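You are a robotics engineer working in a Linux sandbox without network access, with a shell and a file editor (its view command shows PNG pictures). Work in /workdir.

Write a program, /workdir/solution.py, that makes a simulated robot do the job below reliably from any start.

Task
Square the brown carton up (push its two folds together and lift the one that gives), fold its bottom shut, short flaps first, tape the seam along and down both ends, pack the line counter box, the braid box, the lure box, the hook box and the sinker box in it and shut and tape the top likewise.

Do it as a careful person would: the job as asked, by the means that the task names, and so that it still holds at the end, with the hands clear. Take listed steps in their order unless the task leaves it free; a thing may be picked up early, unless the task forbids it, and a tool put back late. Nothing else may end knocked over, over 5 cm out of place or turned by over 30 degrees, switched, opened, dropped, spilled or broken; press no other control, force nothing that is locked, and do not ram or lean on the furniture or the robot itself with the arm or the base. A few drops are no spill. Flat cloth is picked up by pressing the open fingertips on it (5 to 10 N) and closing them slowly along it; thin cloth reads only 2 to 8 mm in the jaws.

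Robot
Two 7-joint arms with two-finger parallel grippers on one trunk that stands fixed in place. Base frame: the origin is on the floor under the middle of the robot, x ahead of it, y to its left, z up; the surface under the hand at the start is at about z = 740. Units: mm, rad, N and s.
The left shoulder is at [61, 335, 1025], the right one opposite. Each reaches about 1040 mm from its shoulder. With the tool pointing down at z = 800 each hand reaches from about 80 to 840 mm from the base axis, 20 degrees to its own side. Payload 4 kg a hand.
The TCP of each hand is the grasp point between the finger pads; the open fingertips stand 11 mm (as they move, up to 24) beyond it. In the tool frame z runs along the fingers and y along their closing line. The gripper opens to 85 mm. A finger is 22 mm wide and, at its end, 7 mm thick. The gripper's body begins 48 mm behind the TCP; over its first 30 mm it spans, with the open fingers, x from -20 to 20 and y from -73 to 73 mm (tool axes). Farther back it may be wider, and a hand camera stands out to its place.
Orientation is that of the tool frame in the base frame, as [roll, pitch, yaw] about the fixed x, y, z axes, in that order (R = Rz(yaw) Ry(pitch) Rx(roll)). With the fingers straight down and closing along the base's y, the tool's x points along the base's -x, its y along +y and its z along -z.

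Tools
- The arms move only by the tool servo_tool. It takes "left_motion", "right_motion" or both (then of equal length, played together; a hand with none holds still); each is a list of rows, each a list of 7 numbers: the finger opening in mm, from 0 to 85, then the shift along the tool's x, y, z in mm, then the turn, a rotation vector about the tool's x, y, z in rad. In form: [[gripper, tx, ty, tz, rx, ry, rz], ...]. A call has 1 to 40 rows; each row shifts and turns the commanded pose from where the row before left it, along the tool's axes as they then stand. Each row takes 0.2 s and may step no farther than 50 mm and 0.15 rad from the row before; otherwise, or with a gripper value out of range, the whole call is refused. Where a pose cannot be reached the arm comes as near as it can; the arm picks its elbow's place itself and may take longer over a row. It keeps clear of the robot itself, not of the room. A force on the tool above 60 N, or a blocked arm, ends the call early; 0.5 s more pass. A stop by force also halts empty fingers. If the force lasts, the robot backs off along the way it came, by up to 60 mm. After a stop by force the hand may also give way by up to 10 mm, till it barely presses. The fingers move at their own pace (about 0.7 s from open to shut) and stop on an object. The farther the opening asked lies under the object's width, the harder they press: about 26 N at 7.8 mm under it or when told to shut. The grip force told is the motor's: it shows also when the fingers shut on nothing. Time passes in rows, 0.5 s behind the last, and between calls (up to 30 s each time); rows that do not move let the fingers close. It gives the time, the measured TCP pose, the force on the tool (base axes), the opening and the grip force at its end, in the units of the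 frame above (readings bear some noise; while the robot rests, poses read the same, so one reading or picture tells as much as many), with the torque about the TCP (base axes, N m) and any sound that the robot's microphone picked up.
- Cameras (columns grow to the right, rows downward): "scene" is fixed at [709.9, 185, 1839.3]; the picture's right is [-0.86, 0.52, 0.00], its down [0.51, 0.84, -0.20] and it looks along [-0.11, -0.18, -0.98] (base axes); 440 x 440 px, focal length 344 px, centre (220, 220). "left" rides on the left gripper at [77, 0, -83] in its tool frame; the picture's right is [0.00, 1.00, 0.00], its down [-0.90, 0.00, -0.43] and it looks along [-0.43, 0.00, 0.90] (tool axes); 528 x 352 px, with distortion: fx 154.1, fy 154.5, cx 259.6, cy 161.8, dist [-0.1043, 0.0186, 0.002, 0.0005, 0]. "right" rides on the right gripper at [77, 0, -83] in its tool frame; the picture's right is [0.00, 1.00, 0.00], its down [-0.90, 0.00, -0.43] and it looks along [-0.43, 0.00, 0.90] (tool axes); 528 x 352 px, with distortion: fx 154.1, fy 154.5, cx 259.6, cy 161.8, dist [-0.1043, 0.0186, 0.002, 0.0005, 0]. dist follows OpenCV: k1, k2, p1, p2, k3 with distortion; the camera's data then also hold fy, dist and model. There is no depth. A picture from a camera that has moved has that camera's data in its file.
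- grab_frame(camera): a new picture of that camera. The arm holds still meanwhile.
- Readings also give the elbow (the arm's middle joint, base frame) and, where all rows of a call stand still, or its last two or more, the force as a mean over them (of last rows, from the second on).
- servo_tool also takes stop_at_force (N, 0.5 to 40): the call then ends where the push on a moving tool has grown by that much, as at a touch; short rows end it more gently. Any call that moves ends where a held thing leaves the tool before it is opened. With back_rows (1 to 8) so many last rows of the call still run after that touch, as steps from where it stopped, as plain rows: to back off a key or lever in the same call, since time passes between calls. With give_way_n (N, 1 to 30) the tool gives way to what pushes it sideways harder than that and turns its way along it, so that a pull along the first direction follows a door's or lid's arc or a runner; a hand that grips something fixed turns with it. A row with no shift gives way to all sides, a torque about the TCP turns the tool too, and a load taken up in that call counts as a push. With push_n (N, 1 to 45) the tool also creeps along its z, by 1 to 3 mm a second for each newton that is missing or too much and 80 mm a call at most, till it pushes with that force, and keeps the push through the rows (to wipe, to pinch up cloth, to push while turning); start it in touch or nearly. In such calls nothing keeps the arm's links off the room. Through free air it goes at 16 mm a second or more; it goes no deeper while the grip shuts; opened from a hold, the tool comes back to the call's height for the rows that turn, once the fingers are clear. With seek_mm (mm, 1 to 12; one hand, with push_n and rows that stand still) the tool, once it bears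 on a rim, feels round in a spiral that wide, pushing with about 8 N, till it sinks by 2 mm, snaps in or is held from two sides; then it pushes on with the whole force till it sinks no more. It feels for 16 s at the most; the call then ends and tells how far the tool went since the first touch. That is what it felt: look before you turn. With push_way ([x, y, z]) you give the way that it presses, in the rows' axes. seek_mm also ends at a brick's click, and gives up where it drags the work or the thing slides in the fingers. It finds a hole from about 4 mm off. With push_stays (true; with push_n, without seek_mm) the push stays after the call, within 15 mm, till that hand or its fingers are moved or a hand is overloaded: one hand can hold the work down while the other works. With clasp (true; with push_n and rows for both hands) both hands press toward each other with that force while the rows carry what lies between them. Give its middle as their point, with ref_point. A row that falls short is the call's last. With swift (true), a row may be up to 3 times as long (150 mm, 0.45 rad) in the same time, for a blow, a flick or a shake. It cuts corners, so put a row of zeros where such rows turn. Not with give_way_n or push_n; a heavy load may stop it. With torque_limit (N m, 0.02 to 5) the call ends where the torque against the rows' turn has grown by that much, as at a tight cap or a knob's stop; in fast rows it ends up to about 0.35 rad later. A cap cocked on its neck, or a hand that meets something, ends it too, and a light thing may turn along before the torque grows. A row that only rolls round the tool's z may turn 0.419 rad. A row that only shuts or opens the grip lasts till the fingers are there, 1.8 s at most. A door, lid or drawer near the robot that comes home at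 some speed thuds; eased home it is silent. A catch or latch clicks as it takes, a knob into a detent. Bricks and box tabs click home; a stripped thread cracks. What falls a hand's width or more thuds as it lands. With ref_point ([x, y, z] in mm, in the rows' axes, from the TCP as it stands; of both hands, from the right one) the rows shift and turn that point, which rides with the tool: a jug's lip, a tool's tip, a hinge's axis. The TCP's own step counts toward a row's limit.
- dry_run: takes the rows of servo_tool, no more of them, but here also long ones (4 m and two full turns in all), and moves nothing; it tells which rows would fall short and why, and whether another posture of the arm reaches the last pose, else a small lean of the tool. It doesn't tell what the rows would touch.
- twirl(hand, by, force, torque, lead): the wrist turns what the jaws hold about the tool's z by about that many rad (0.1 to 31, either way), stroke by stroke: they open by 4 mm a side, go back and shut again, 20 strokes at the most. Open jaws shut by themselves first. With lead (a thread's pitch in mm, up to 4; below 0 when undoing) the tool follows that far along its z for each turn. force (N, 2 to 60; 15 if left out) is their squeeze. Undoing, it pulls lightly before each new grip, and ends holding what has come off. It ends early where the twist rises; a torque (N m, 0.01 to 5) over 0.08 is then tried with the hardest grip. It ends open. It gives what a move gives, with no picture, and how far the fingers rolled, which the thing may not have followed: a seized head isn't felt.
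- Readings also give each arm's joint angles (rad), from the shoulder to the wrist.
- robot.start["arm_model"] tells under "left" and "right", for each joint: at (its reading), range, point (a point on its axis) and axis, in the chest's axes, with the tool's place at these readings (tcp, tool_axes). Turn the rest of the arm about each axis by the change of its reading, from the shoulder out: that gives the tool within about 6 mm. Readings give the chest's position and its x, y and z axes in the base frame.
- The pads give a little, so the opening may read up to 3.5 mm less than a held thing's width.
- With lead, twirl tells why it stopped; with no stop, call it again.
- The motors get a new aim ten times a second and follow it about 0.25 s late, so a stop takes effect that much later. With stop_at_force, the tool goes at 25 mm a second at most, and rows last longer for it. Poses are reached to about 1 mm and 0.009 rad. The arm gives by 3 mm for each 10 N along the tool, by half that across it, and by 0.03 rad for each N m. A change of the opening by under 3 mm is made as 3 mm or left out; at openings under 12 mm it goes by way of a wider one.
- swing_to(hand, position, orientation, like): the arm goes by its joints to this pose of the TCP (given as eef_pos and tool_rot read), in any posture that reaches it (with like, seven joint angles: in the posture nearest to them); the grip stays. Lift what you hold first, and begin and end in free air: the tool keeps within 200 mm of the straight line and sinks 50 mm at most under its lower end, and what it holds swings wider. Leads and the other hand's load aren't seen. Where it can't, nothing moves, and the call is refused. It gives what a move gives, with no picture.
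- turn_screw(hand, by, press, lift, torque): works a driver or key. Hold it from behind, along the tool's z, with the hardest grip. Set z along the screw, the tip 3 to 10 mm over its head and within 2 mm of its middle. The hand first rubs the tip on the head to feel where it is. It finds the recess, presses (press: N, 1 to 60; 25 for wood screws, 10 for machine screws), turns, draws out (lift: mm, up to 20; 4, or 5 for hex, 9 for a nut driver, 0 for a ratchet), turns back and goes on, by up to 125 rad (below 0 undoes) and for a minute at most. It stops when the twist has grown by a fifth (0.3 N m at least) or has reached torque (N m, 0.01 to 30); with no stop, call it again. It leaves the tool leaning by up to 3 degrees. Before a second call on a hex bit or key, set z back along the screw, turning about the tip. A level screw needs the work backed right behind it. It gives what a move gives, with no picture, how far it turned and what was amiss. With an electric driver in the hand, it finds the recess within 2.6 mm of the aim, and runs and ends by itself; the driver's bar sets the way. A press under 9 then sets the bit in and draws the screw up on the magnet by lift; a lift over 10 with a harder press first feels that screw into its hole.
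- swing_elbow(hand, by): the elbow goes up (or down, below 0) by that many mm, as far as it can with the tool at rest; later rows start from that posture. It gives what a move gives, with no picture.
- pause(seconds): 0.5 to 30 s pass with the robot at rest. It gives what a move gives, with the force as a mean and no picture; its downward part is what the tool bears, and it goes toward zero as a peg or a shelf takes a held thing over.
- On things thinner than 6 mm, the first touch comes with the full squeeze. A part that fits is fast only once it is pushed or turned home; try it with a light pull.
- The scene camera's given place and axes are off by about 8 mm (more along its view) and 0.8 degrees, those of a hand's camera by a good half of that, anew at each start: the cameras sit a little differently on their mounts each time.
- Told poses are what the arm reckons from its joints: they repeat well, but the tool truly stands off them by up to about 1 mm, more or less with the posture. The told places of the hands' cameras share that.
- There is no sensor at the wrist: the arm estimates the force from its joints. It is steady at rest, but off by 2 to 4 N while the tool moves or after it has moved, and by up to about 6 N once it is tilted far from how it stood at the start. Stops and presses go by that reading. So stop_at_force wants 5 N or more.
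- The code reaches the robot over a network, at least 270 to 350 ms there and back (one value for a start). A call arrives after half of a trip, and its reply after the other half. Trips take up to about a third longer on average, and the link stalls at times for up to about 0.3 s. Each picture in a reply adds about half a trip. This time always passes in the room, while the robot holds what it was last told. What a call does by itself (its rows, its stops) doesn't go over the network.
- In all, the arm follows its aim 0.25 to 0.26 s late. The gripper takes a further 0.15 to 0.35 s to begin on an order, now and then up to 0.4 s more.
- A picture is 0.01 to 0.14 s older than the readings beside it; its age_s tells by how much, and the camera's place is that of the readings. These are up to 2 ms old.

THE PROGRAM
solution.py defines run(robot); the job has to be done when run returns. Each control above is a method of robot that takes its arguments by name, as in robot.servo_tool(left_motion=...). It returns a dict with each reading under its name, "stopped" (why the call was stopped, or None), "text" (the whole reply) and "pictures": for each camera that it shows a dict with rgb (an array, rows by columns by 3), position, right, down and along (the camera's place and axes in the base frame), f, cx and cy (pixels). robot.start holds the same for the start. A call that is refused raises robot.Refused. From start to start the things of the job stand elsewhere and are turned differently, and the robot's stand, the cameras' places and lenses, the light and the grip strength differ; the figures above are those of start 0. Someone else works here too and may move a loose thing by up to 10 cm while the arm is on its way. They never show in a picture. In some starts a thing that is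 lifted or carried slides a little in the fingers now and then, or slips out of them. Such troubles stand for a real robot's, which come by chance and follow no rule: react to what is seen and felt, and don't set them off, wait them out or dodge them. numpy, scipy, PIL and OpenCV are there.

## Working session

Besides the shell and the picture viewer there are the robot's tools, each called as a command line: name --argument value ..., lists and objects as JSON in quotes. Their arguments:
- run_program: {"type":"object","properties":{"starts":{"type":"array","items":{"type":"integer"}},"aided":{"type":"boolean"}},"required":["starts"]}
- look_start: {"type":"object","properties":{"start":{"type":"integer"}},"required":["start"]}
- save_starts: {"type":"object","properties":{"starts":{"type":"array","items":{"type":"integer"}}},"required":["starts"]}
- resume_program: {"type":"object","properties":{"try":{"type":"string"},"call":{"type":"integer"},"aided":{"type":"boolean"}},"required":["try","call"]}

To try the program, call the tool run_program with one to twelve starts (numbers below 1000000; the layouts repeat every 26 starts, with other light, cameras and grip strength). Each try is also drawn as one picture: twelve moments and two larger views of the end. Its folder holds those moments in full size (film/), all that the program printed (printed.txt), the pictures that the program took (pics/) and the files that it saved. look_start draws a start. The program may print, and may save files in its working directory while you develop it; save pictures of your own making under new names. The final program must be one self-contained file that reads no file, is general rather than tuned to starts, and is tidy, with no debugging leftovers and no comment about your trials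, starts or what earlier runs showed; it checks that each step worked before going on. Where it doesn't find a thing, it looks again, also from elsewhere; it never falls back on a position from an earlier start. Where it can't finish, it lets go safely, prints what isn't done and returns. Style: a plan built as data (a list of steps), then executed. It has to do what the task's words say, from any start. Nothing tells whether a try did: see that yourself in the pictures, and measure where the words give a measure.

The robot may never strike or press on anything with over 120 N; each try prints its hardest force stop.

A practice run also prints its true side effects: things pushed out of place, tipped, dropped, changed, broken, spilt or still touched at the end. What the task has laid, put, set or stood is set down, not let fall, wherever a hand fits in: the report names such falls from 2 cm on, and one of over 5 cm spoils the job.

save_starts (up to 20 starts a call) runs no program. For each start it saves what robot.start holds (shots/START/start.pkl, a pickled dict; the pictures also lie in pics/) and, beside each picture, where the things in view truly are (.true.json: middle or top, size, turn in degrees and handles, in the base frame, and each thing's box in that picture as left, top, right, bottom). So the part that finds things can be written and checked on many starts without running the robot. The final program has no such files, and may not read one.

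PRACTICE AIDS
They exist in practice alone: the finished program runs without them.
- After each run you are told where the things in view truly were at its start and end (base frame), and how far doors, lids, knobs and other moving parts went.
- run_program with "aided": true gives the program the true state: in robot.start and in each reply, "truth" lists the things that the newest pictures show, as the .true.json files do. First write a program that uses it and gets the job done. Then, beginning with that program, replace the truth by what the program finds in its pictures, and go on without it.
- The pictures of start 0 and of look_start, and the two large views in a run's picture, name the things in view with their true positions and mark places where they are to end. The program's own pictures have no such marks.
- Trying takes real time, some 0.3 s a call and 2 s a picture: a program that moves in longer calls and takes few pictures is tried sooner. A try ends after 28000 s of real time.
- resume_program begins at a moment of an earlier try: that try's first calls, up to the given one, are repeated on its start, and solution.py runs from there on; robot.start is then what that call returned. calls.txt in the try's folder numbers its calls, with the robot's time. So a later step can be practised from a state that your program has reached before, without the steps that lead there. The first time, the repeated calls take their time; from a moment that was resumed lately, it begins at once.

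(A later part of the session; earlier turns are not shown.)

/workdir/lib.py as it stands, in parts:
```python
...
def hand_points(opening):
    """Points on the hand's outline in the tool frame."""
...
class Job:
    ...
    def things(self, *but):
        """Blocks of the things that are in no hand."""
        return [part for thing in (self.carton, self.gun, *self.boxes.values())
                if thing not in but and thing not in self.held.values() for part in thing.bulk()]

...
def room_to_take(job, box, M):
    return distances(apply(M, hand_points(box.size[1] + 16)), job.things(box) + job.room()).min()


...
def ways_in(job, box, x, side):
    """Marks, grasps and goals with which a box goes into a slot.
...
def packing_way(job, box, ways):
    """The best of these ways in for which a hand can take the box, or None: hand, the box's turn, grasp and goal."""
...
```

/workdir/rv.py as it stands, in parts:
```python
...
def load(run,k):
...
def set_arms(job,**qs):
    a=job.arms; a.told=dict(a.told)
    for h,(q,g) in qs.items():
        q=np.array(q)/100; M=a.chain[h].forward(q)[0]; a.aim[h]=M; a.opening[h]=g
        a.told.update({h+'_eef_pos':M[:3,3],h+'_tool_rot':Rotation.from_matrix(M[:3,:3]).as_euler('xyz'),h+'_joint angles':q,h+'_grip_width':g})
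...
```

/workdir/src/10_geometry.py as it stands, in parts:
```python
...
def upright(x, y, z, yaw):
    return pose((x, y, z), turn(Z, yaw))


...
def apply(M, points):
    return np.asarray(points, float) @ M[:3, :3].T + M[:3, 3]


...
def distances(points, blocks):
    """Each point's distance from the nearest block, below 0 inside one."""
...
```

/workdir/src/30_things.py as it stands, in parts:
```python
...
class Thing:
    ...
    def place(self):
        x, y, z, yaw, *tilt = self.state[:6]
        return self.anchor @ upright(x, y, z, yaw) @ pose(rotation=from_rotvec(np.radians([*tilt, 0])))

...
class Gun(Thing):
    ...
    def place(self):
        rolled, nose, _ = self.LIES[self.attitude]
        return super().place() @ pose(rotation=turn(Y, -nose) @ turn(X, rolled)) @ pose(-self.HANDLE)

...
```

```bash
cd /workdir && cat src/80_pack.py src/90_plan.py
```

```text
# ---------------------------------------------------------------- packing

FLOOR = TABLE + 8
SPARE_SLOTS = [(x, side) for x in (60, -60, 0, -15, 15, 70, -70, -35, 35) for side in (1, -1)]


def over_the_flaps(M):
    """The hand's pose raised till what it holds clears the carton's open flaps."""
    return raised(M, ON_BOTTOM + 180 - M[2, 3])


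def box_grasp(box, lean, facing, off=0):
    """The hand's pose on a box, from above and closing across it."""
    height = box.size[2] / 2
    return pose((off, 0, max(height + 3, 34 - height)), frame(vec(sin(lean), 0, -cos(lean)), facing * X))


def room_to_take(job, box, M):
    return distances(apply(M, hand_points(box.size[1] + 16)), job.things(box) + job.room()).min()


def slot_pose(job, box, x, y, tilt):
    """A tilted box in the carton with its lowest edge just over the floor, or over the box that lies there."""
    W = job.carton.middle()
    below = first_hit(apply(W, (x, y, 100)), -Z[None], job.contents())[0]
    base = max(100 - below, FLOOR - ON_BOTTOM)
    return W @ pose((x, y, base + 3 + box.size[1] / 2 * abs(sin(tilt))), turn(X, tilt)) @ pose((0, 0, box.size[2] / 2))


def laid_flat(box, goal):
    """Where a box comes to lie that is let go at a goal."""
    lowest = outline([(goal, box.size / 2)], 2)[:, 2].min()
    return upright(*goal[:2, 3], lowest - 3 + box.size[2] / 2, yaw_of(goal))


def under_the_flaps(job, box, goal):
    """Whether a box at this goal leaves the flaps room to be folded."""
    laid = [(laid_flat(box, goal), box.size / 2)]
    return outline(laid, 2)[:, 2].max() < ON_BOTTOM + 30 + 12 * (box.attitude == 2) and \
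        min(farthest_fold(job, side, laid) for side in (1, -1)) > 108


def ways_in(job, box, x, side):
    """Marks, grasps and goals with which a box goes into a slot.

    The hand is nearly as wide as the carton, so it has to tilt to bring the box near the long wall on that side.
    """
    inside, ways = job.carton.shaft() + job.contents(), []
    for tilt in (15, 11, 7, 3):
        goals = [slot_pose(job, box, x, side * (y + 1.3 * tilt), side * tilt) for y in range(0, 15, 2)]
        goals = [goal for goal in goals if under_the_flaps(job, box, goal)]
        holds = itertools.product(range(-20, 21, 5), (1, -1), {0, -12 * np.sign(round(x / 60))})
        for lean, facing, off in holds if goals else ():
            grasp = box_grasp(box, lean, facing, off)
            shape = np.vstack([apply(grasp, hand_points(box.size[1] + 7)), outline([(pose(3 * Z), box.size / 2)], 9)])
            rooms = distances(np.vstack([apply(M, shape) for M in goals]), inside).reshape(len(goals), -1).min(axis=1)
            if rooms.max() > 0:
                ways.append((3 * min(rooms.max(), 5) + tilt - abs(lean) / 10 - abs(off) / 6, grasp, goals[rooms.argmax()]))
    return ways


def packing_way(job, box, ways):
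    """The best of these ways in for which a hand can take the box, or None: hand, the box's turn, grasp and goal."""
    chains, whole = job.arms.chain, []
    for (mark, grasp, goal), turned in itertools.product(ways, (0, 180)):
        taken = box.place() @ upright(0, 0, 0, turned) @ grasp
        free = room_to_take(job, box, taken)
        path = [raised(taken, 90), taken, raised(taken, 90), over_the_flaps(goal @ grasp), goal @ grasp]
        for hand in HANDS:
            reach = chains[hand].spare_reach(*path)
            if free > -6 and reach > 0:
                whole.append((mark + 2 * min(free, 8) + min(reach, 30) / 3, path, (hand, turned, grasp, goal)))
    whole.sort(key=lambda way: -way[0])
    return next((way for _, path, way in whole[:12] if chains[way[0]].postures(path, job.arms.joints(way[0]))), None)


def take_box(job, box, hand, turned, grasp, later):
    """Take a box off the table; False if it was not where it had been seen or the jaws did not get it."""
    arms, before, width = job.arms, box.place(), box.size[1]
    taken = before @ upright(0, 0, 0, turned) @ grasp
    job.park(OTHER[hand])
    arms.opening[hand] = width + 16
    arms.travel(hand, [raised(taken, 90), taken, raised(taken, 90)], later)
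    if max(apart(job.see(box, [hand]), before)) > 10 or box.size[1] != width:
        return False
    taken = box.place() @ upright(0, 0, 0, turned) @ grasp
    arms.move(**{hand: raised(taken, 35)}, speed=100)
    if arms.go(**{hand: taken}, speed=25, rest=1, guard=12):
        arms.grip(**{hand: width - 4})
        if abs(arms.width(hand) - width + 0.5) < 2:
            box.put(arms.pose(hand) @ inverse(grasp))
            job.pick(hand, box)
            arms.move(**{hand: raised(taken, 90)}, speed=100)
            return True
        arms.grip(**{hand: width + 16})
    arms.move(**{hand: raised(taken, 90)})
    return False


def hand_over(job, box):
    """Set a box that neither hand can bring to its slot down in a free place that both reach."""
    arms, here = job.arms, box.place()

    def room(hand, M):
        return min(room_to_take(job, box, M), arms.chain[hand].spare_reach(M, raised(M, 90)) / 2, 25)

    hand, grasp = max(((hand, box_grasp(box, lean, facing)) for hand in HANDS for lean in (0, -20, 20) for facing in (1, -1)),
                      key=lambda way: room(way[0], here @ way[1]))
    spots = [upright(*(a + b) / 2, here[2, 3], yaw_of(here) + turned) for turned in (0, -45, 45, 90)
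             for a, b in itertools.combinations_with_replacement(job.box_places, 2)]
    spot = max(spots, key=lambda M: min(room(hand, M @ grasp), room(OTHER[hand], M @ box_grasp(box, 0, 1))))
    if take_box(job, box, hand, 0, grasp, [raised(spot @ grasp, 90), spot @ grasp]):
        arms.travel(hand, [raised(spot @ grasp, 90), spot @ grasp])
        arms.go(**{hand: raised(spot @ grasp, 1)}, speed=25, rest=1, guard=12)
        job.let_go(hand, box.size[1] + 16, spot)
        arms.move(**{hand: raised(arms.aim[hand], 90)})


def set_box_in(job, box, hand, goal):
    """Carry the held box over the carton, lower it into its slot and let go."""
    arms, slot = job.arms, inverse(job.carton.middle()) @ goal
    planned = goal @ inverse(job.grasp[hand])
    arms.travel(hand, [over_the_flaps(planned), planned])
    for aside in (0, 4, -4, 0):
        job.see_carton()
        goal = job.carton.middle() @ pose(aside * Y) @ slot
        slid = apply(inverse(job.grasp[hand]), job.present_grasp(hand)[:3, 3])
        planned = goal @ pose(-slid * (np.abs(slid) > 6)) @ inverse(job.grasp[hand])
        arms.move(**{hand: [over_the_flaps(planned), raised(planned, 70)]}, speed=80)
        arms.go(**{hand: planned}, speed=25, rest=1, guard=12)
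        if arms.pose(hand)[2, 3] < planned[2, 3] + 12:
            break
        arms.move(**{hand: over_the_flaps(planned)}, speed=80)
    else:
        raise Trouble('the %s does not go down into the carton' % box.name)
    job.let_go(hand, box.size[1] + 7, laid_flat(box, goal))
    arms.move(**{hand: over_the_flaps(arms.aim[hand])}, speed=100)


def see_inside(job, box, hand):
    """Fit a box in the carton to what a hand's camera sees from above; False if it is not seen there."""
    job.see_carton()
    views, W, first, attitude = job.take(hand, gain=2.5), job.carton.middle(), box.state.copy(), box.attitude
    others = job.carton.blocks() + job.contents(box)

    def fit(span, step, turns):
        search(box, views, span, step, turns, others)
        refine([box], views, others)
        inside = (np.abs(apply(inverse(W), box.place()[:3, 3])[:2]) < (100, 65)).all()
        return np.array(agreement(box, views, others)) * inside

    if box.fallen:
        box.state[:2] = W[:2, 3]
        bases = {FLOOR, *(round(M[2, 3] + half[2]) for M, half in job.contents(box))}
        edges, colour = best_attitude(box, lambda: fit(102, 6, range(0, 180, 10)), bases)
    else:
        edges, colour = fit(21, 3, range(-12, 13, 4))
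    if edges + colour > 0.55 and edges > 0.3 and colour > 0.1:
        box.fallen = False
        return True
    box.lie(attitude, FLOOR)
    box.state = first
    return False


def sweep(job, box):
    """Push a box in the carton against the far wall, to make room for the next row.

    The shut fingers go down beside it and open.  The hand's other side then bears on the carton, which stays put.
    """
    arms = job.arms
    for attempt in range(TRIES):
        corners = apply(inverse(job.carton.middle()), outline(box.blocks(), 2))
        x, side = np.clip(corners[:, 0].mean(), -42, 42), corners[:, 1].max()
        if side < -17 or side > 25:
            return
        R, y = frame(-Z, -np.sign(x) * X), max(side + 16 + 4 * attempt, 6)
        beside = hand_at(vec(x, y, -22), turn(X, (y - 6) / 1.8) @ R, (0, 0, 24))
        way = [pose((x, 0, 172), turn(X, -20) @ R), pose((x, 0, 90), turn(X, -4) @ R), raised(beside, 35), beside,
               hand_at(vec(x, 6, -22), R, (0, 0, 24))]
        hand = max(HANDS, key=lambda hand: arms.chain[hand].spare_reach(*job.carton.middle() @ way))
        job.park(OTHER[hand])
        arms.opening[hand] = 0
        arms.travel(hand, list(job.carton.middle() @ way))
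        job.see_carton()
        way = list(job.carton.middle() @ way)
        arms.move(**{hand: way[:3]}, speed=80)
        if arms.go(**{hand: way[3:]}, speed=25, guard=12):
            for opening in (14, 28, 42, 0):
                arms.grip(**{hand: opening})
            box.put(pose((-23 - side) * job.carton.middle()[:3, 1]) @ box.place())
        arms.move(**{hand: way[2::-1]}, speed=100)
        see_inside(job, box, hand)


def look_in(job, box):
    """Look for a box in the carton from straight above: where it was put, else anywhere and lying anyhow."""
    arms, W = job.arms, job.carton.middle()
    eyes = {hand: W @ camera_at(vec(-20 * SIDE[hand], 0, 300), vec(0, 0, -40), -SIDE[hand] * X) for hand in HANDS}
    hand = max(HANDS, key=lambda hand: arms.chain[hand].spare_reach(eyes[hand]))
    job.park(OTHER[hand])
    arms.opening[hand] = 85
    arms.travel(hand, [eyes[hand]])
    if not box.fallen and see_inside(job, box, hand):
        return True
    box.fallen = True
    return see_inside(job, box, hand)


def fell_in(job, box, hand):
    """After a box has slipped out of a hand: whether it has fallen into the carton."""
    job.let_go(hand, box.size[1] + 7, job.under(hand, TABLE + box.size[2] / 2))
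    box.fallen = True
    job.arms.go(**{hand: over_the_flaps(job.arms.aim[hand])}, speed=100)
    job.see_carton(hands=HANDS)
    return not job.sight(box, job.take()) and look_in(job, box)


def pack(job, name, slot):
    """Pack a box in its slot, or if that is not free in another one."""
    box, handed_over = job.boxes[name], False
    slots = [(slot[0] + shift, slot[1]) for shift in (0, 6, -6, 12, -12)] + SPARE_SLOTS
    for _ in range(3 * TRIES):
        if box in job.packed:
            return sweep(job, box) if slot[1] < 0 else None
        job.see_carton()
        job.see(box, HANDS)
        free = list(itertools.islice(filter(None, (ways_in(job, box, *slot) for slot in slots)), None if handed_over else 2))
        if not free:
            for other in job.packed:
                other.fallen = True
                look_in(job, other)
            raise Trouble('no place in the carton is free')
        way = next(filter(None, (packing_way(job, box, ways) for ways in free)), None)
        try:
            if way is None:
                handed_over = True
                hand_over(job, box)
                continue
            hand, turned, grasp, goal = way
            if take_box(job, box, hand, turned, grasp, [over_the_flaps(goal @ grasp), goal @ grasp]):
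                set_box_in(job, box, hand, goal)
                job.packed.append(box)
                if not see_inside(job, box, hand) and not look_in(job, box):
                    print('The %s was set down in the carton, but does not show there.' % name)
        except Lost:
            if fell_in(job, box, *job.held):
                job.packed.append(box)
    raise Trouble('the %s cannot be packed' % name)


def clear_hands(job):
    job.arms.grip(left=85, right=85)
    for hand in HANDS:
        job.park(hand)


# ---------------------------------------------------------------- the plan

# A box's slot is its x in the carton and its row: -1 is the far one, 1 the near one.
PLAN = [
    ('look round', look_round),
    ('slide the flat carton to a free place', slide_flat),
    ('bring the tape gun within reach', draw_gun_near),
    ('square the carton up', square_up),
    ('stand the carton bottom up', stand_up),
    ('fold the short flaps of the bottom', fold_short_flaps),
    ('fold the long flaps of the bottom', fold_long_flaps),
    ('tape the bottom', tape_seam),
    ('turn the carton over', turn_over),
    ('pack the line counter box', pack, 'line counter box', (-48, -1)),
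    ('pack the braid box', pack, 'braid box', (48, -1)),
    ('pack the lure box', pack, 'lure box', (-38, 1)),
    ('pack the hook box', pack, 'hook box', (60, 1)),
    ('pack the sinker box', pack, 'sinker box', (-2, 1)),
    ('fold the short flaps of the top', fold_short_flaps),
    ('fold the long flaps of the top', fold_long_flaps),
    ('tape the top', tape_seam),
    ('push the tape gun back to its place', push_gun_home),
    ('take the hands away', clear_hands),
]


def withdraw(job):
    """Set down what is held, draw the hands back and see how the carton stands, as far as all that can be done."""
    arms = job.arms
    with contextlib.suppress(Trouble, job.robot.Refused):
        if job.held.get('left') is job.gun and held_properly(job):
            lay_gun_down(job)
    for hand in HANDS:
        with contextlib.suppress(Trouble, job.robot.Refused):
            if hand in job.held:
                arms.go(**{hand: raised(arms.aim[hand], TABLE - arms.aim[hand][2, 3])}, speed=25, guard=8)
        with contextlib.suppress(Trouble, job.robot.Refused):
            if hand in job.held:
                job.held[hand].fallen = True
                job.let_go(hand, min(arms.width(hand) + 10, 85), job.under(hand, job.held[hand].state[2]))
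            arms.go(**{hand: backed(arms.aim[hand], 80)}, speed=25, guard=15)
            job.park(hand)
    if job.gun_home is not None:
        with contextlib.suppress(Trouble, job.robot.Refused):
            job.see_carton(job.carton.any_shape(), HANDS)


def carry_out(job, name, step, *details):
    """Do one step of the plan, if need be afresh; False if it cannot be done."""
    for _ in range(TRIES):
        try:
            step(job, *details)
            return True
        except (Trouble, job.robot.Refused) as trouble:
            print('Could not %s: %s.' % (name, trouble))
            withdraw(job)
    return False


def run(robot):
    job = Job(robot)
    for number, entry in enumerate(PLAN):
        if not carry_out(job, *entry):
            print('Not done: %s.' % '; '.join(name for name, *_ in PLAN[number:]))
            return
    print('The carton is packed and taped.')
```

View /workdir/runs/067_start541/film.png

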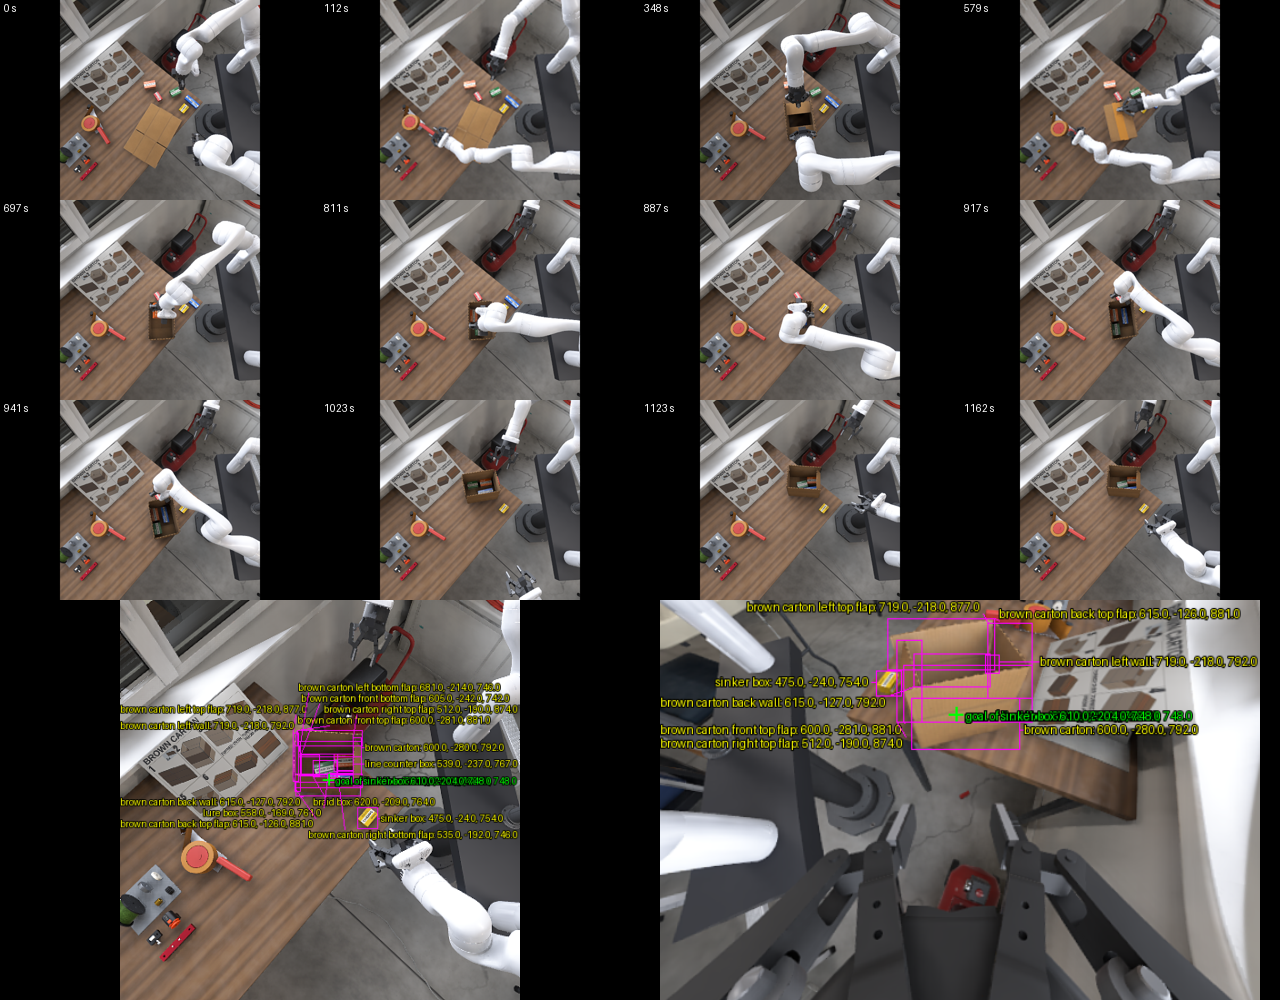

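```bash
cd /workdir && sed -n '/^class Carton/,$p' src/30_things.py; grep -n "def distances" -A12 src/10_geometry.py; cat > t_541.py <<'E'
from rv import *
job,V,l=load('067_start541',68); box=job.boxes['hook box']; arms=job.arms
set_arms(job,left=([18,96,-32,68,-14,159,118],45),right=([-151,51,-68,192,-59,132,227],85))
print(job.carton.state, box.state)
for slot in [(60,1),(66,1)]:
    ways=ways_in(job,box,*slot); w=packing_way(job,box,ways)
    if w:
        hand,turned,grasp,goal=w; T=box.place()@upright(0,0,0,turned)@grasp
        P=apply(T,hand_points(54)); d=distances(P,job.things(box)); print(slot,hand,turned,'free',room_to_take(job,box,T),hand_points(54)[d.argmin()],P[d.argmin()]); print(T)
E
python t_541.py; grep -n "^4[34][0-9] \|^45[0-3]" runs/067_start541/log.txt | cut -c1-420; grep -n "^44[4-9]\|^45[01]" runs/067_start541/calls.txt | cut -c1-200
```

```text
class Carton(Thing):
    """The carton: x runs along its long walls and z along its tube.

    After the pose its state holds the angle between the walls, then how far the flaps at +x, +y, -x and -y
    are folded, first the four towards +z.  While it lies, the pose is that of the middle of the flat sheet:
    a point that stays in the lower long wall.
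    """
    paint, breadth, turns = (36, 4, 0.55, 40), 80, range(-45, 135, 4)
    colour_weights = (0, -0.1)
    BOARD, FLAP = 4, 76
    LENGTH, WIDTH = 220, 150
    HINGE = (47, 51)          # height of the short and the long flaps' hinges over the middle

    def __init__(self):
        super().__init__('carton', (0, 0, TABLE + 4, 0, 0, 0, 2) + (0,) * 8, (20, 20, 0, 20) + (0,) * 11)
        self.lying = True

    @property
    def angle(self):
        return self.state[6]

    @property
    def flaps(self):
        return self.state[7:11]

    def any_shape(self):
        """The ranges of the angles that may change."""
        return {6: (2, 100)} if self.lying else dict.fromkeys(range(7, 11), (-8, 92))

    def middle(self):
        if not self.lying:
            return self.place()
        return self.place() @ pose(self.WIDTH / 2 * vec(1 - cos(self.angle), 0, sin(self.angle)), turn(X, -90))

    def blocks(self):
        K, across = self.middle(), vec(cos(self.angle), sin(self.angle), 0)
        parts = []
        for side in range(4):
            sign, long = (1 if side < 2 else -1), side % 2
            along, out = (X, Y) if long else (across, np.cross(across, Z))
            half = (self.WIDTH, self.LENGTH)[long] / 2
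            centre = sign * (self.WIDTH / 2 * across if long else self.LENGTH / 2 * X)
            wall = K @ pose(centre + sign * out * self.BOARD / 2, frame(Z, sign * out))
            parts.append((wall, vec(self.BOARD / 2, half, self.HINGE[long])))
            for up, folded in ((1, self.state[7 + side]), (-1, self.state[11 + side])):
                hinge = wall @ pose(up * self.HINGE[long] * Z, turn(Y, -up * folded))
                parts.append((hinge @ pose(up * self.FLAP / 2 * Z), vec(self.BOARD / 2, half - 2.5, self.FLAP / 2)))
        return parts

    def shaft(self):
        """The open carton as a shaft in solid ground, for nothing on a hand can pass outside its flaps."""
        sides = [part for number, part in enumerate(self.blocks()) if number % 3 < 2]
        return self.blocks() + [(M @ pose(70 * X), half + (70, 100, 0)) for M, half in sides]
129:def distances(points, blocks):
130-    """Each point's distance from the nearest block, below 0 inside one."""
131-    nearest = np.full(len(points), 999.0)
132-    for M, half in blocks:
133-        out = np.abs((points - M[:3, 3]) @ M[:3, :3]) - half
134-        nearest = np.minimum(nearest, np.linalg.norm(np.maximum(out, 0), axis=1) + np.minimum(out.max(1), 0))
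135-    return nearest
136-
137-
138-def outline(blocks, count=7):
139-    """Points along the edges of blocks."""
140-    steps = np.linspace(-1, 1, count)
141-    edges = np.array([np.roll((t, a, b), k) for t in steps for a in (-1, 1) for b in (-1, 1) for k in range(3)])
[645.2  72.6 792.   89.1   0.2   0.   91.6  -1.3   0.2  -0.8   1.7  90.   90.   90.   90. ] [ 657.1 -124.6  752.   119.2    0.     0. ]
(60, 1) left 180 free 5.688660736550238 [ 88. -13. -82.] [590.7 -32.4 839.5]
[[  -0.5    0.9    0.1  651.3]
 [   0.9    0.5   -0.2 -114.2]
 [  -0.2    0.    -1.   774. ]
 [   0.     0.     0.     1. ]]
(66, 1) left 180 free 5.688660736550238 [ 88. -13. -82.] [590.7 -32.4 839.5]
[[  -0.5    0.9    0.1  651.3]
 [   0.9    0.5   -0.2 -114.2]
 [  -0.2    0.    -1.   774. ]
 [   0.     0.     0.     1. ]]
277:434 939s servo park R 371 -425 1022 F -2 1 1 g59.2 q[-182 86 -136 191 -16 112 174]  
278:436 941s servo take_box L 654 -126 863 F 1 3 0 g54.0 q[46 124 -86 50 -238 -138 20]  
280:439 945s swing see L 551 -122 1071 F 1 2 0 g54.0 q[45 78 -89 91 -236 -138 19]  
281:440 949s swing see L 801 63 1371 F 2 2 1 g54.0 q[-21 57 -98 123 -127 -30 61]  
282:441 954s swing see L 613 190 1188 F 3 0 2 g54.0 q[-95 43 -126 155 -17 71 113]  
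283:442 955s swing see L 525 171 1059 F 2 0 2 g54.0 q[-95 57 -128 180 -16 71 111]  
284:445 958s servo see L 526 171 968 F 1 1 4 g54.0 q[-86 71 -117 195 -8 46 118]  
286:448 965s servo take_box L 651 -96 876 F -4 -1 6 g54.8 q[34 130 -120 48 92 150 308]  STOP 26 stopped in row 25 (left hand): the force on the tool passed  left hand out of reach, approached as far as the arm can: row 25 (row 25: joint 7 at its end (1 is at the shou
288:449 967s servo withdraw L 654 -91 882 F 0 -1 3 g54.0 q[32 134 -147 47 117 157 306]  STOP 16 stopped in row 2 (left hand): the held thing left the tool; 
289:450 971s servo withdraw L 652 -77 943 F 0 0 0 g54.0 q[38 136 -208 39 176 180 307]   left hand out of reach, approached as far as the arm can: row 18 (row 18: joint 7 at its end (1 is at the shou
290:451 979s swing park L 369 514 1018 F 2 -0 2 g54.0 q[-164 61 -80 173 -42 135 210]  
291:453 983s servo withdraw R 344 -486 1066 F -3 2 1 g59.2 q[-190 85 -138 172 -14 138 173]  
444:444 956.2 s dry_run
445:445 957.7 s servo_tool
446:446 958.1 s grab_frame
447:447 958.7 s grab_frame
448:448 965.4 s servo_tool
449:449 966.6 s servo_tool
450:450 971.1 s servo_tool
451:451 978.7 s swing_to
```

```bash
cd /workdir && python an.py 067 | grep -v "^8| SEE carton\|overbend.*left the tool\|pop_open" | awk '/^## 067_start541/{s=1;next} /^##/{s=0} !s' | cut -c1-170; grep -n "job.see(\|see_carton(.*\(HANDS\|hands\|\['\)" src/*.py | cut -c1-150
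```

```text
## 067_start117 done 18
  secs 0:42 1:51 2:25 3:109 4:47 5:57 6:110 7:135 8:59 9:82 10:85 11:46 12:52 13:44 14:56 15:98 16:142 17:23 18:13 refused {4: 1}
2| SEE tape gun #8  0s a62 45 [ 991.3   57.2  309.5] err [ 5.6  0.9  0.  -0.5  0. ]
2| SEE tape gun #9  0s a63 51 [930.7  38.8 -30.5] err [ 6.   1.   0.  -0.5  0. ]
7| SEE tape gun #25  0s a63 64 [930.9  38.7 -30.5] err [ 6.3  1.   0.  -0.5  0. ]
7| SEE tape gun #31  0s a64 63 [933.2  36.6 -31. ] err [ 7.4  1.6  0.  -1.   0. ]
16| SEE tape gun #91  0s a62 62 [932.8  36.8 -30.9] err [ 7.   1.6  0.  -0.9  0. ]
16| SEE tape gun #97  0s a65 67 [934.4  39.9 -31.2] err [ 7.9  1.2  0.  -0.2  0. ]
17| SEE tape gun #100  0s a63 43 [933.   40.7 -31.1] err [ 6.4  1.1  0.  -0.1  0. ]
17| SEE tape gun #101  0s a60 41 [971.5  19.3 -31.8] err [ 6.1  0.6  0.  -0.8  0. ]
## 067_start129 done 18
  secs 0:53 1:45 2:27 3:116 4:50 5:57 6:116 7:129 8:65 9:89 10:86 11:55 12:46 13:66 14:51 15:98 16:126 17:23 18:13 refused {}
2| SEE tape gun #8  0s a66 34 [ 1020.8   197.5   304.2] err [ 6.5  1.5  0.  -0.8  0. ]
2| SEE tape gun #9  0s a66 34 [951.4 191.  -36.4] err [ 6.7 -0.   0.  -0.4  0. ]
7| SEE tape gun #25  0s a70 55 [952.  190.7 -36.4] err [ 7.4  0.1  0.  -0.4  0. ]
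7| SEE tape gun #31  0s a69 57 [953.8 189.  -37.1] err [ 7.   0.4  0.  -1.1  0. ]
16| SEE tape gun #94  0s a67 58 [953.5 189.2 -37.1] err [ 6.6  0.3  0.  -1.1  0. ]
16| SEE tape gun #100  0s a68 50 [953.9 192.4 -37.2] err [ 7.5 -0.1  0.  -0.2  0. ]
17| SEE tape gun #103  0s a67 51 [953.  192.9 -37. ] err [ 6.5 -0.3  0.   0.   0. ]
17| SEE tape gun #104  0s a67 42 [997.1 162.5 -37.9] err [ 6.8 -0.4  0.   0.1  0. ]
## 067_start520 done 18
  secs 0:45 1:49 2:25 3:112 4:48 5:58 6:108 7:136 8:65 9:86 10:81 11:46 12:61 13:53 14:48 15:97 16:122 17:0 18:14 refused {}
## 067_start522 done 18
  secs 0:45 1:49 2:22 3:110 4:52 5:58 6:107 7:136 8:59 9:88 10:73 11:79 12:52 13:49 14:64 15:109 16:136 17:0 18:13 refused {}
2| SEE tape gun #8  0s a62 35 [ 960.4  149.3  298.7] err [ 5.7  0.7  0.  -0.3  0. ]
2| SEE tape gun #9  0s a68 46 [929.4 118.1 -41.4] err [ 6.   1.4  0.  -0.4  0. ]
7| SEE tape gun #25  0s a69 44 [929.1 117.9 -41.4] err [ 5.9  1.   0.  -0.4  0. ]
7| SEE tape gun #31  0s a69 43 [930.8 117.5 -41.6] err [ 6.6  1.2  0.  -0.6  0. ]
15| 510 1093s fold_long_flaps R 604 9 868 F -6 -4 18
15| 512 1131s pause fold_long_flaps L 646 75 872 F 3 -0 6 R 605 9 868 F -6 -3 17
15| 513 1147s pause fold_long_flaps L 646 75 872 F 3 -0 6 R 605 9 868 F -6 -3 17
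16| SEE tape gun #94  0s a70 44 [930.8 117.8 -41.6] err [ 6.4  1.5  0.  -0.6  0. ]
16| SEE tape gun #100  0s a69 40 [930.5 117.6 -42.1] err [ 6.4  1.2  0.  -0.1  0. ]
## 067_start523 done 18
  secs 0:47 1:0 2:0 3:137 4:53 5:61 6:98 7:135 8:56 9:128 10:77 11:63 12:47 13:79 14:52 15:96 16:137 17:0 18:12 refused {9: 2}
4| SEE carton #11  2s a0.48  521 94 95 | 88 -4 -2 6 0 err [-5.3  0.3 -0.3] | 2 -4 -2 6 -0 tilt 0 BAD
5| SEE carton #12  1s a0.48  521 94 95 | 88 -4 -3 6 0 err [-5.4  0.4 -0.3] | 2 -4 -3 6 -0 tilt 0 BAD
7| SEE tape gun #21  0s a58 65 [ 902.2  209.6  311. ] err [ 6.7  1.1  0.  -1.   0. ]
7| SEE tape gun #27  0s a59 58 [902.8 209.4 -50. ] err [ 6.6  0.8  0.  -1.   0. ]
9| 246 610s take_box R 484 -220 852 F -0 -1 -0 g47.9  STOP 5 row 4 (right hand): the held thing left the tool;
9| SEE held #41 line counter box None 54 17 [-1.4  0.4 -0.8]
15| 521 1072s fold_long_flaps R 506 27 868 F -4 -5 19
15| 523 1109s pause fold_long_flaps L 543 96 871 F -0 -2 6 R 506 28 868 F -4 -4 19
15| 524 1125s pause fold_long_flaps L 543 96 871 F 0 -2 6 R 506 28 868 F -4 -4 20
16| SEE tape gun #96  0s a60 56 [902.8 209.5 -49.9] err [ 6.5  0.8  0.  -0.9  0. ]
16| 563 1222s run_tape R 509 30 860 F -3 -4 17
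16| SEE tape gun #102  0s a60 49 [903.6 206.9 -50.4] err [ 6.1  1.   0.  -1.4  0. ]
## 067_start525 done 18
  secs 0:44 1:53 2:20 3:111 4:52 5:56 6:108 7:132 8:62 9:71 10:71 11:52 12:55 13:41 14:60 15:109 16:361 17:0 18:13 refused {}
2| SEE tape gun #8  0s a67 35 [ 922.4  189.6  307.5] err [ 7.7 -0.4  0.  -0.5  0. ]
2| SEE tape gun #9  0s a66 32 [914.7 181.2 -48.2] err [ 7.5 -0.4  0.  -0.2  0. ]
7| SEE tape gun #25  0s a64 34 [914.7 182.  -48.3] err [ 6.9  0.2  0.  -0.3  0. ]
7| SEE tape gun #31  0s a65 40 [916.3 179.4 -49.1] err [ 6.3  0.3  0.  -1.1  0. ]
16| SEE tape gun #91  0s a65 36 [916.5 179.3 -49.1] err [ 6.5  0.3  0.  -1.1  0. ]
16| 532 1144s run_tape L 829 174 946 F -2 1 -3  STOP 17 row 4 (left hand): the held thing left the tool;
16| SEE tape gun att0 #93  10s a72 29 [ 818.7  175.8  306.5] err [ 6.2  1.2 -2.  -1.5  3. ]
16| SEE tape gun #94  0s a71 38 [ 818.3  174.9  307.3] err [ 6.7  0.4 -2.  -0.7  3. ]
16| 552 1190s lay_gun_down L 881 221 867 F -3 2 -3  STOP 17 row 6 (left hand): the held thing left the tool;  heard: thud
16| SEE tape gun att2 #97  9s a57 26 [ 791.8  202.9  340.7] err [  5.8  -0.8   0.4   0.7 176. ]
16| SEE tape gun att2 #98  0s a53 23 [ 790.8  202.   340.7] err [   5.2    0.3    0.4    0.7  176. ]
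16| SEE held #99 tape gun None 9 0 None
...
16| SEE tape gun #103  0s a65 37 [918.9 177.8 -49.1] err [ 7.2  0.3  0.  -1.1  0. ]
16| SEE tape gun #108  0s a67 36 [918.7 178.1 -49.2] err [ 6.8  0.3  0.  -1.2  0. ]
16| SEE tape gun #114  0s a65 35 [913.7 181.5 -49. ] err [ 6.5  0.6  0.  -1.   0. ]
## 067_start531 done 18
  secs 0:43 1:57 2:26 3:119 4:51 5:57 6:110 7:132 8:60 9:83 10:97 11:63 12:48 13:42 14:62 15:96 16:128 17:26 18:14 refused {}
2| SEE tape gun #8  0s a64 39 [ 1050.2    77.5   320.6] err [ 6.2  0.6  0.  -0.4  0. ]
2| SEE tape gun #9  0s a69 37 [945.2  83.1 -23.7] err [ 5.6  0.4  0.  -0.7  0. ]
7| SEE tape gun #25  0s a66 53 [945.1  83.1 -23.4] err [ 5.4  0.3  0.  -0.4  0. ]
7| SEE tape gun #31  0s a65 47 [947.7  81.2 -24.1] err [ 6.4 -0.3  0.  -0.1  0. ]
9| SEE held #39 line counter box None 53 15 [ 1.1 -0.  -0.1]
15| 498 1089s fold_long_flaps R 606 -1 868 F -4 -4 17
16| SEE tape gun #91  0s a68 52 [947.7  81.1 -24.1] err [ 6.4 -0.3  0.  -0.1  0. ]
16| SEE tape gun #97  0s a68 57 [944.9  81.2 -23.8] err [ 6.6 -0.2  0.   0.2  0. ]
17| SEE tape gun #100  0s a69 35 [944.1  81.6 -24.2] err [ 5.7 -0.1  0.  -0.2  0. ]
17| SEE tape gun #101  0s a70 32 [1038.2   36.2  -24.1] err [ 6.8  0.   0.  -0.1  0. ]
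## 067_start536 done 18
  secs 0:43 1:53 2:29 3:119 4:46 5:57 6:111 7:126 8:62 9:93 10:86 11:47 12:49 13:91 14:51 15:99 16:131 17:24 18:14 refused {}
2| SEE tape gun #8  0s a60 38 [ 1020.4    50.2   307.7] err [ 6.5  0.5  0.  -0.3  0. ]
2| SEE tape gun #9  0s a62 45 [930.6  55.2 -33.3] err [ 6.7 -0.1  0.  -0.3  0. ]
7| SEE tape gun #25  0s a63 45 [929.8  55.7 -33.4] err [ 5.9 -0.1  0.  -0.4  0. ]
7| SEE tape gun #31  0s a65 51 [931.5  56.5 -33.5] err [ 7.1 -0.7  0.  -0.5  0. ]
13| 439 946s take_box L 422 -64 847 F -1 1 -1 g40.2  STOP 5 row 5 (left hand): the held thing left the tool;
16| SEE tape gun #97  0s a67 52 [932.3  55.9 -33.4] err [ 8.  -0.8  0.  -0.4  0. ]
16| SEE tape gun #103  0s a65 53 [931.1  55.  -33.5] err [ 6.4 -0.6  0.  -0.5  0. ]
17| SEE tape gun #106  0s a61 44 [930.6  55.6 -33.7] err [ 5.7 -0.3  0.  -0.7  0. ]
17| SEE tape gun #107  0s a61 33 [998.4  11.4 -34. ] err [ 5.6 -0.5  0.   0.   0. ]
## 067_start544 done 18
  secs 0:42 1:51 2:22 3:109 4:50 5:56 6:99 7:145 8:59 9:98 10:84 11:48 12:61 13:42 14:55 15:110 16:127 17:25 18:12 refused {}
2| SEE tape gun #8  0s a68 23 [ 983.9   20.1  321.7] err [ 6.2 -1.4  0.  -0.3  0. ]
2| SEE tape gun #9  0s a68 27 [928.7  32.  -30.8] err [ 5.2 -1.6  0.   0.2  0. ]
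6| 160 372s fold_long_flaps R 546 -49 943 F -4 -2 17
7| SEE tape gun #25  0s a68 25 [928.7  32.  -30.8] err [ 5.3 -1.6  0.   0.2  0. ]
7| SEE tape gun #31  0s a70 26 [932.1  27.9 -30.7] err [ 5.6 -1.4  0.   0.3  0. ]
12| SEE hook box #70  1s a46 27 [ 447.5 -160.1   84.7] err [-0.9 -2.6  0.   5.7  0. ]
12| SEE inside #76 hook box False 65 6 at 60 22 -32 -0 err [-0.3 -1.3  0.1 -0.6  0. ]
15| 521 1074s fold_long_flaps R 568 -49 869 F -6 -3 20
15| 523 1112s pause fold_long_flaps L 622 6 871 F 3 -3 3 R 569 -49 869 F -5 -3 19
15| 524 1127s pause fold_long_flaps L 622 6 871 F 3 -3 3 R 569 -48 869 F -5 -3 19
16| 561 1212s run_tape R 575 -48 860 F -4 -2 17
16| SEE tape gun #102  0s a69 27 [928.2  30.8 -31.1] err [ 5.7 -1.4  0.  -0.1  0. ]
17| SEE tape gun #105  0s a67 29 [928.2  31.1 -31.1] err [ 5.6 -1.2  0.  -0.1  0. ]
src/50_job.py:103:    def see_carton(self, unknown=(), hands=()):
src/50_job.py:260:            job.see(thing, HANDS)
src/60_square.py:81:        job.see_carton(hands=HANDS)
src/60_square.py:163:            job.see_carton({6: (30, 98)}, HANDS)
src/60_square.py:202:        job.see_carton({6: (78, 100)}, HANDS)
src/70_shut.py:120:            W = job.see_carton({8: (-8, 92)}, HANDS)
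src/70_shut.py:163:        before, G = G, job.see(job.gun, ['left'])
src/70_shut.py:175:    job.see(job.gun, ['left'])
src/70_shut.py:226:    if max(apart(job.see(gun, ['left']), G)) > 15 or arms.chain['left'].spare_reach(gun.place() @ hold) < 0:
src/70_shut.py:266:    job.see(job.gun, ['left'])
src/70_shut.py:348:            job.see(gun, HANDS)
src/70_shut.py:379:        W = job.see_carton({8: (30, 92), 10: (30, 92)}, ['left'])
src/70_shut.py:498:    job.see_carton(hands=HANDS)
src/80_pack.py:86:    if max(apart(job.see(box, [hand]), before)) > 10 or box.size[1] != width:
src/80_pack.py:217:    job.see_carton(hands=HANDS)
src/80_pack.py:229:        job.see(box, HANDS)
src/90_plan.py:47:            job.see_carton(job.carton.any_shape(), HANDS)
```

```bash
cd /workdir && cat src/60_square.py
```

```text
# ---------------------------------------------------------------- squaring the carton up
# The flat carton's frame has its origin on the table under the near fold, and x points to the far fold.

def flat_frame(carton):
    return carton.place() @ pose((-185, 0, -Carton.BOARD))


def near_finger(C, x, z):
    return C @ hand_at(vec(x, 0, z), DOWN, (11, 0, 20))


def far_finger(C, x, z, lean=0):
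    return C @ hand_at(vec(x, 0, z + max(lean, 0) / 5), turn(Y, lean) @ DOWN, (-11, 0, 20))


def cage(C, angle, depth=0, back=0):
    """The open right hand astride the upper near corner of the lying carton, whose walls meet at this angle."""
    opening, lean = 55, 25
    R = frame(vec(sin(lean), 0, -cos(lean)), -Y)
    z = 8 + 150 * sin(angle) - opening * sin(lean) - depth
    if angle > 90 - lean:
        x = 150 - (4 + (z - 4) * cos(angle)) / sin(angle)
    else:
        x = 147 - 150 * cos(angle) + (4 + 150 * sin(angle) - z) * sin(lean) / cos(lean)
    return C @ hand_at(vec(x - back, 0, z), R, (0, -np.sign(R[0, 1]) * opening / 2, tip(opening)))


def room_to_square(job, C, others):
    """By how much the tightest of the needs of squaring is met, were the flat carton at C."""
    taken = [block(C, (-30, 400), (-35, 35), (-50, 200)), block(C, (0, 370), (-127, 127), (-50, 200))]
    left, right = (job.arms.chain[hand] for hand in HANDS)
    return min(distances(others, taken).min() - 6,
               left.spare_reach(far_finger(C, 380, 3, -6), far_finger(C, 263, 6, 14), far_finger(C, 246, 6, 22)) - 6,
               right.spare_reach(cage(C, 135, 0, 110), near_finger(C, 24, 160)) - 8,
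               415 - left.spare_reach(backed(C @ pose((126, 0, 79), turn(X, -90)) @ LEG_PINCH, 60)),
               -apply(inverse(job.edge) @ C, [(0, 51, 0), (390, 51, 0)])[:, 1].max() - 15,
               -apply(inverse(job.leaflet) @ C, [(0, -127, 0), (370, -127, 0)])[:, 1].max() - 10)


def slide_flat(job):
    """Slide the flat carton under two fingertips until both folds are free and in reach."""
    arms = job.arms
    shoves = sorted(itertools.product(range(-180, 91, 10), range(-100, 181, 10), range(-20, 46, 5)),
                    key=lambda shove: np.hypot(*shove[:2]) + 2.5 * abs(shove[2]))
    for _ in range(TRIES):
        C, others = flat_frame(job.carton), outline(job.things(job.carton), 9)
        if room_to_square(job, C, others) > -3:
            return
        best = -np.inf, C
        for x, y, turned in shoves:
            goal = C @ upright(185 + x, y, 0, turned) @ pose((-185, 0, 0))
            room = room_to_square(job, goal, others)
            if room > best[0] + 0.5 and all(distances(others, [block(between(C, goal, share), (0, 370), (-127, 127),
                                                                     (-50, 200))]).min() > 0 for share in (0.25, 0.5, 0.75)):
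                best = room, goal
            if best[0] > 4:
                break
        if best[0] < room_to_square(job, C, others) + 3:
            return
        stations = [between(C, best[1], share) for share in np.linspace(0, 1, 7)]
        ways = {}
        for hand, x in (('left', 280), ('right', 50)):
            toward = unit((arms.chain[hand].shoulder - apply(C, (x, 0, 0)))[:2] @ C[:2, :2])

            def press(lean):
                R = frame(-vec(*toward * sin(lean), cos(lean)), X)
                return [station @ hand_on(vec(x, 0, 5.5), Z, R) for station in stations]

            ways[hand] = press(job.least_lean(hand, press, (12, 20, 28, 36, 44), 15))
        arms.opening.update(left=0, right=0)
        job.bring_both({hand: [raised(way[0], 70)] + way for hand, way in ways.items()})
        job.see_carton()
        if apart(flat_frame(job.carton), C)[0] < 12:
            arms.move(**{hand: raised(way[0], 15) for hand, way in ways.items()})
            arms.move(**{hand: way[0] for hand, way in ways.items()}, speed=20, rest=1)
            arms.go(**ways, speed=40, spin=10, rest=1)
            arms.move(**{hand: raised(arms.aim[hand], 80) for hand in HANDS})
            job.carton.put(best[1] @ pose((185, 0, Carton.BOARD)))
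        job.see_carton(hands=HANDS)


def pop_open(job, harder):
    """Push the two folds together and lift the near one, which gives."""
    arms, carton = job.arms, job.carton
    arms.opening.update(left=50, right=50)
    for _ in range(TRIES):
        C = flat_frame(carton)
        lean = job.least_lean('left', lambda lean: [far_finger(C, 380, 3, lean), far_finger(C, 380, 60, lean)], (0, -3, -6, -9), 5)
        arms.travel('left', [far_finger(C, 380, 60, lean), far_finger(C, 378, 3, lean), far_finger(C, 246, 6, 22)],
                    others=[near_finger(C, 24, 140)])
        arms.travel('right', [near_finger(C, -6, 90), near_finger(C, -6, 3), near_finger(C, 24, 140), cage(C, 135, 0, 110)],
                    others=[far_finger(C, 275, 6, 16)])
        job.see_carton()
        if max(apart(flat_frame(carton), C)) < 10:
            break
        slide_flat(job)
    C = flat_frame(carton)

    def squeeze(far, near, z, **how):
        arms.move(left=far_finger(C, far, z, lean), right=near_finger(C, near, z), **how)

    squeeze(378, -6, 45)
    squeeze(378, -6, 3, speed=50)
    squeeze(366, 10, 3, speed=20)
    squeeze(366, 12, 23, speed=20)
    squeeze(354 - harder, 24 + harder, 23, speed=10, rest=2)
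    arms.move(left=far_finger(C, 354 - harder, 6, lean), right=near_finger(C, 24, 78), speed=30, rest=3)
    push = (arms.force('left') - arms.force('right')) @ C[:3, 0] / 2
    carton.put(C @ pose((175, 0, Carton.BOARD)))
    carton.state[6] = 35
    if push > 19:
        squeeze(366, 10, 3, speed=20)
        squeeze(378, -6, 3, speed=20)
    elif job.sight_carton(job.take(), {6: (3, 47)}) and carton.angle > 20:
        angles = (45, 55, 65, 78, 60, 45, 35)
        arms.move(left=[far_finger(C, 244 + 150 * cos(a), 6, max(lean, a - 62)) for a in angles],
                  right=[near_finger(C, 24, 150 * sin(a) - 8) for a in angles], speed=40, rest=2)
        arms.move(left=far_finger(C, 381, 6, lean), right=near_finger(C, 8, 60), speed=40)
    arms.move(left=raised(arms.aim['left'], 55), right=near_finger(C, -6, 160))
    carton.put(C @ pose((190, 0, Carton.BOARD)))


def overbend(job):
    """Push the walls well past the square and keep them there, so that they spring back to the square."""
    arms, carton = job.arms, job.carton
    C, first = flat_frame(carton), min(carton.angle, 88)
    lean = job.least_lean('left', lambda lean: [far_finger(C, 380, z, lean) for z in (6, 96)], (0, -3, -6, -9), 5)
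    angles = np.linspace(first, 90, 8)
    drawn = 150 * (cos(first) - cos(angles))
    behind = [far_finger(C, 372 - shift, 6, max(lean, a - 68)) for a, shift in zip(angles, drawn)]
    astride = [cage(C, a, -1, shift) for a, shift in zip(angles, drawn)]
    arms.opening.update(left=50, right=55)
    if apart(arms.aim['left'], behind[0])[0] > 30:
        arms.travel('left', [behind[0] @ pose((8, 0, -90))] + behind)
    arms.travel('right', [cage(C, first, -60, 15)] + astride + [cage(C, 135, 0, drawn[-1])])
    arms.move(left=behind[0] @ pose((4, 0, 0)), right=cage(C, first, -3, 10), speed=100)
    arms.move(left=behind, right=astride, speed=40, rest=1)
    unloaded = arms.force('right')[2]
    for depth in (8, 11, 14):      # pressed to the table, the carton stays put without the left hand
        arms.move(right=cage(C, 90, depth, drawn[-1]), speed=15, rest=1)
        if arms.force('right')[2] > unloaded + 7:
            break
    C = C @ pose((1.5 - drawn[-1], 0, 0))
    arms.move(left=[far_finger(C, 390, 6, 20), far_finger(C, 470, 30, 0), far_finger(C, 500, 200, -20)])
    arms.move(right=[cage(C, *step) for step in ((95, depth - 1), (100, depth - 2), (110, depth / 2), (120, 2), (137, 1))], speed=30)
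    arms.wait(30)
    arms.move(right=[cage(C, a, -4) for a in (120, 110, 100, 90)] + [cage(C, 90, -10, 10), cage(C, 90, -80, 20)], speed=50)
    carton.put(C @ pose((185, 0, Carton.BOARD)))
    carton.state[6] = 88


def square_up(job):
    for attempt in range(2 * TRIES + 1):
        if job.carton.angle > 85:
            return
        if job.carton.angle < 12:
            pop_open(job, min(2 * attempt, 6))
            job.see_carton({6: (2, 50)})
        else:
            overbend(job)
            job.see_carton({6: (30, 98)}, HANDS)
    raise Trouble('the carton does not stay square')


LEG_PINCH = pose((0, -77, 103), frame(vec(-sin(30), 0, -cos(30)), -X))


def stand_up(job):
    """Pinch the upper long flap of the bottom and stand the carton on its top flaps."""
    arms, carton = job.arms, job.carton
    W = job.best_spot(ON_LEGS, [('left', [raised(LEG_PINCH, 20)]), *closing_works(), *clasping_works(0)], 20)
    for _ in range(2 * TRIES):
        if carton.lying and carton.angle < 80:
            square_up(job)
        K = carton.middle()
        if not carton.lying and max(apart(K, W)) < 20:
            return
        carried = [pose((*between(K, W, share)[:2, 3], height), between(K, W, share)[:3, :3]) @ LEG_PINCH
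                   for share, height in ((0, 890), (0.25, 925), (0.5, 935), (0.75, 920), (1, 890))]
        arms.opening['left'] = 50
        arms.travel('left', [backed(K @ LEG_PINCH, 70), K @ LEG_PINCH, *carried, W @ LEG_PINCH])
        job.see_carton()
        if apart(carton.middle(), K)[0] > 10:
            continue
        arms.move(left=carton.middle() @ LEG_PINCH, rest=1)
        arms.grip(left=0)
        if arms.width('left') > 1:
            job.pick('left', carton)
            try:
                arms.move(left=carried, speed=80, spin=22, rest=1)
                arms.go(left=raised(W, 2) @ LEG_PINCH, speed=25, rest=2, guard=12)
            except Lost:
                pass
            middle = arms.pose('left') @ inverse(LEG_PINCH)
            carton.lying = middle[2, 2] < 0.7
            rests = upright(*middle[:2, 3], TABLE + Carton.BOARD if carton.lying else ON_LEGS, yaw_of(middle))
            job.let_go('left', 40, rests @ pose(-75 * carton.lying * X))
        arms.opening['left'] = 40
        arms.move(left=backed(arms.aim['left'], 60), rest=1)
        job.see_carton({6: (78, 100)}, HANDS)
    raise Trouble('the carton does not stand in its place')
```

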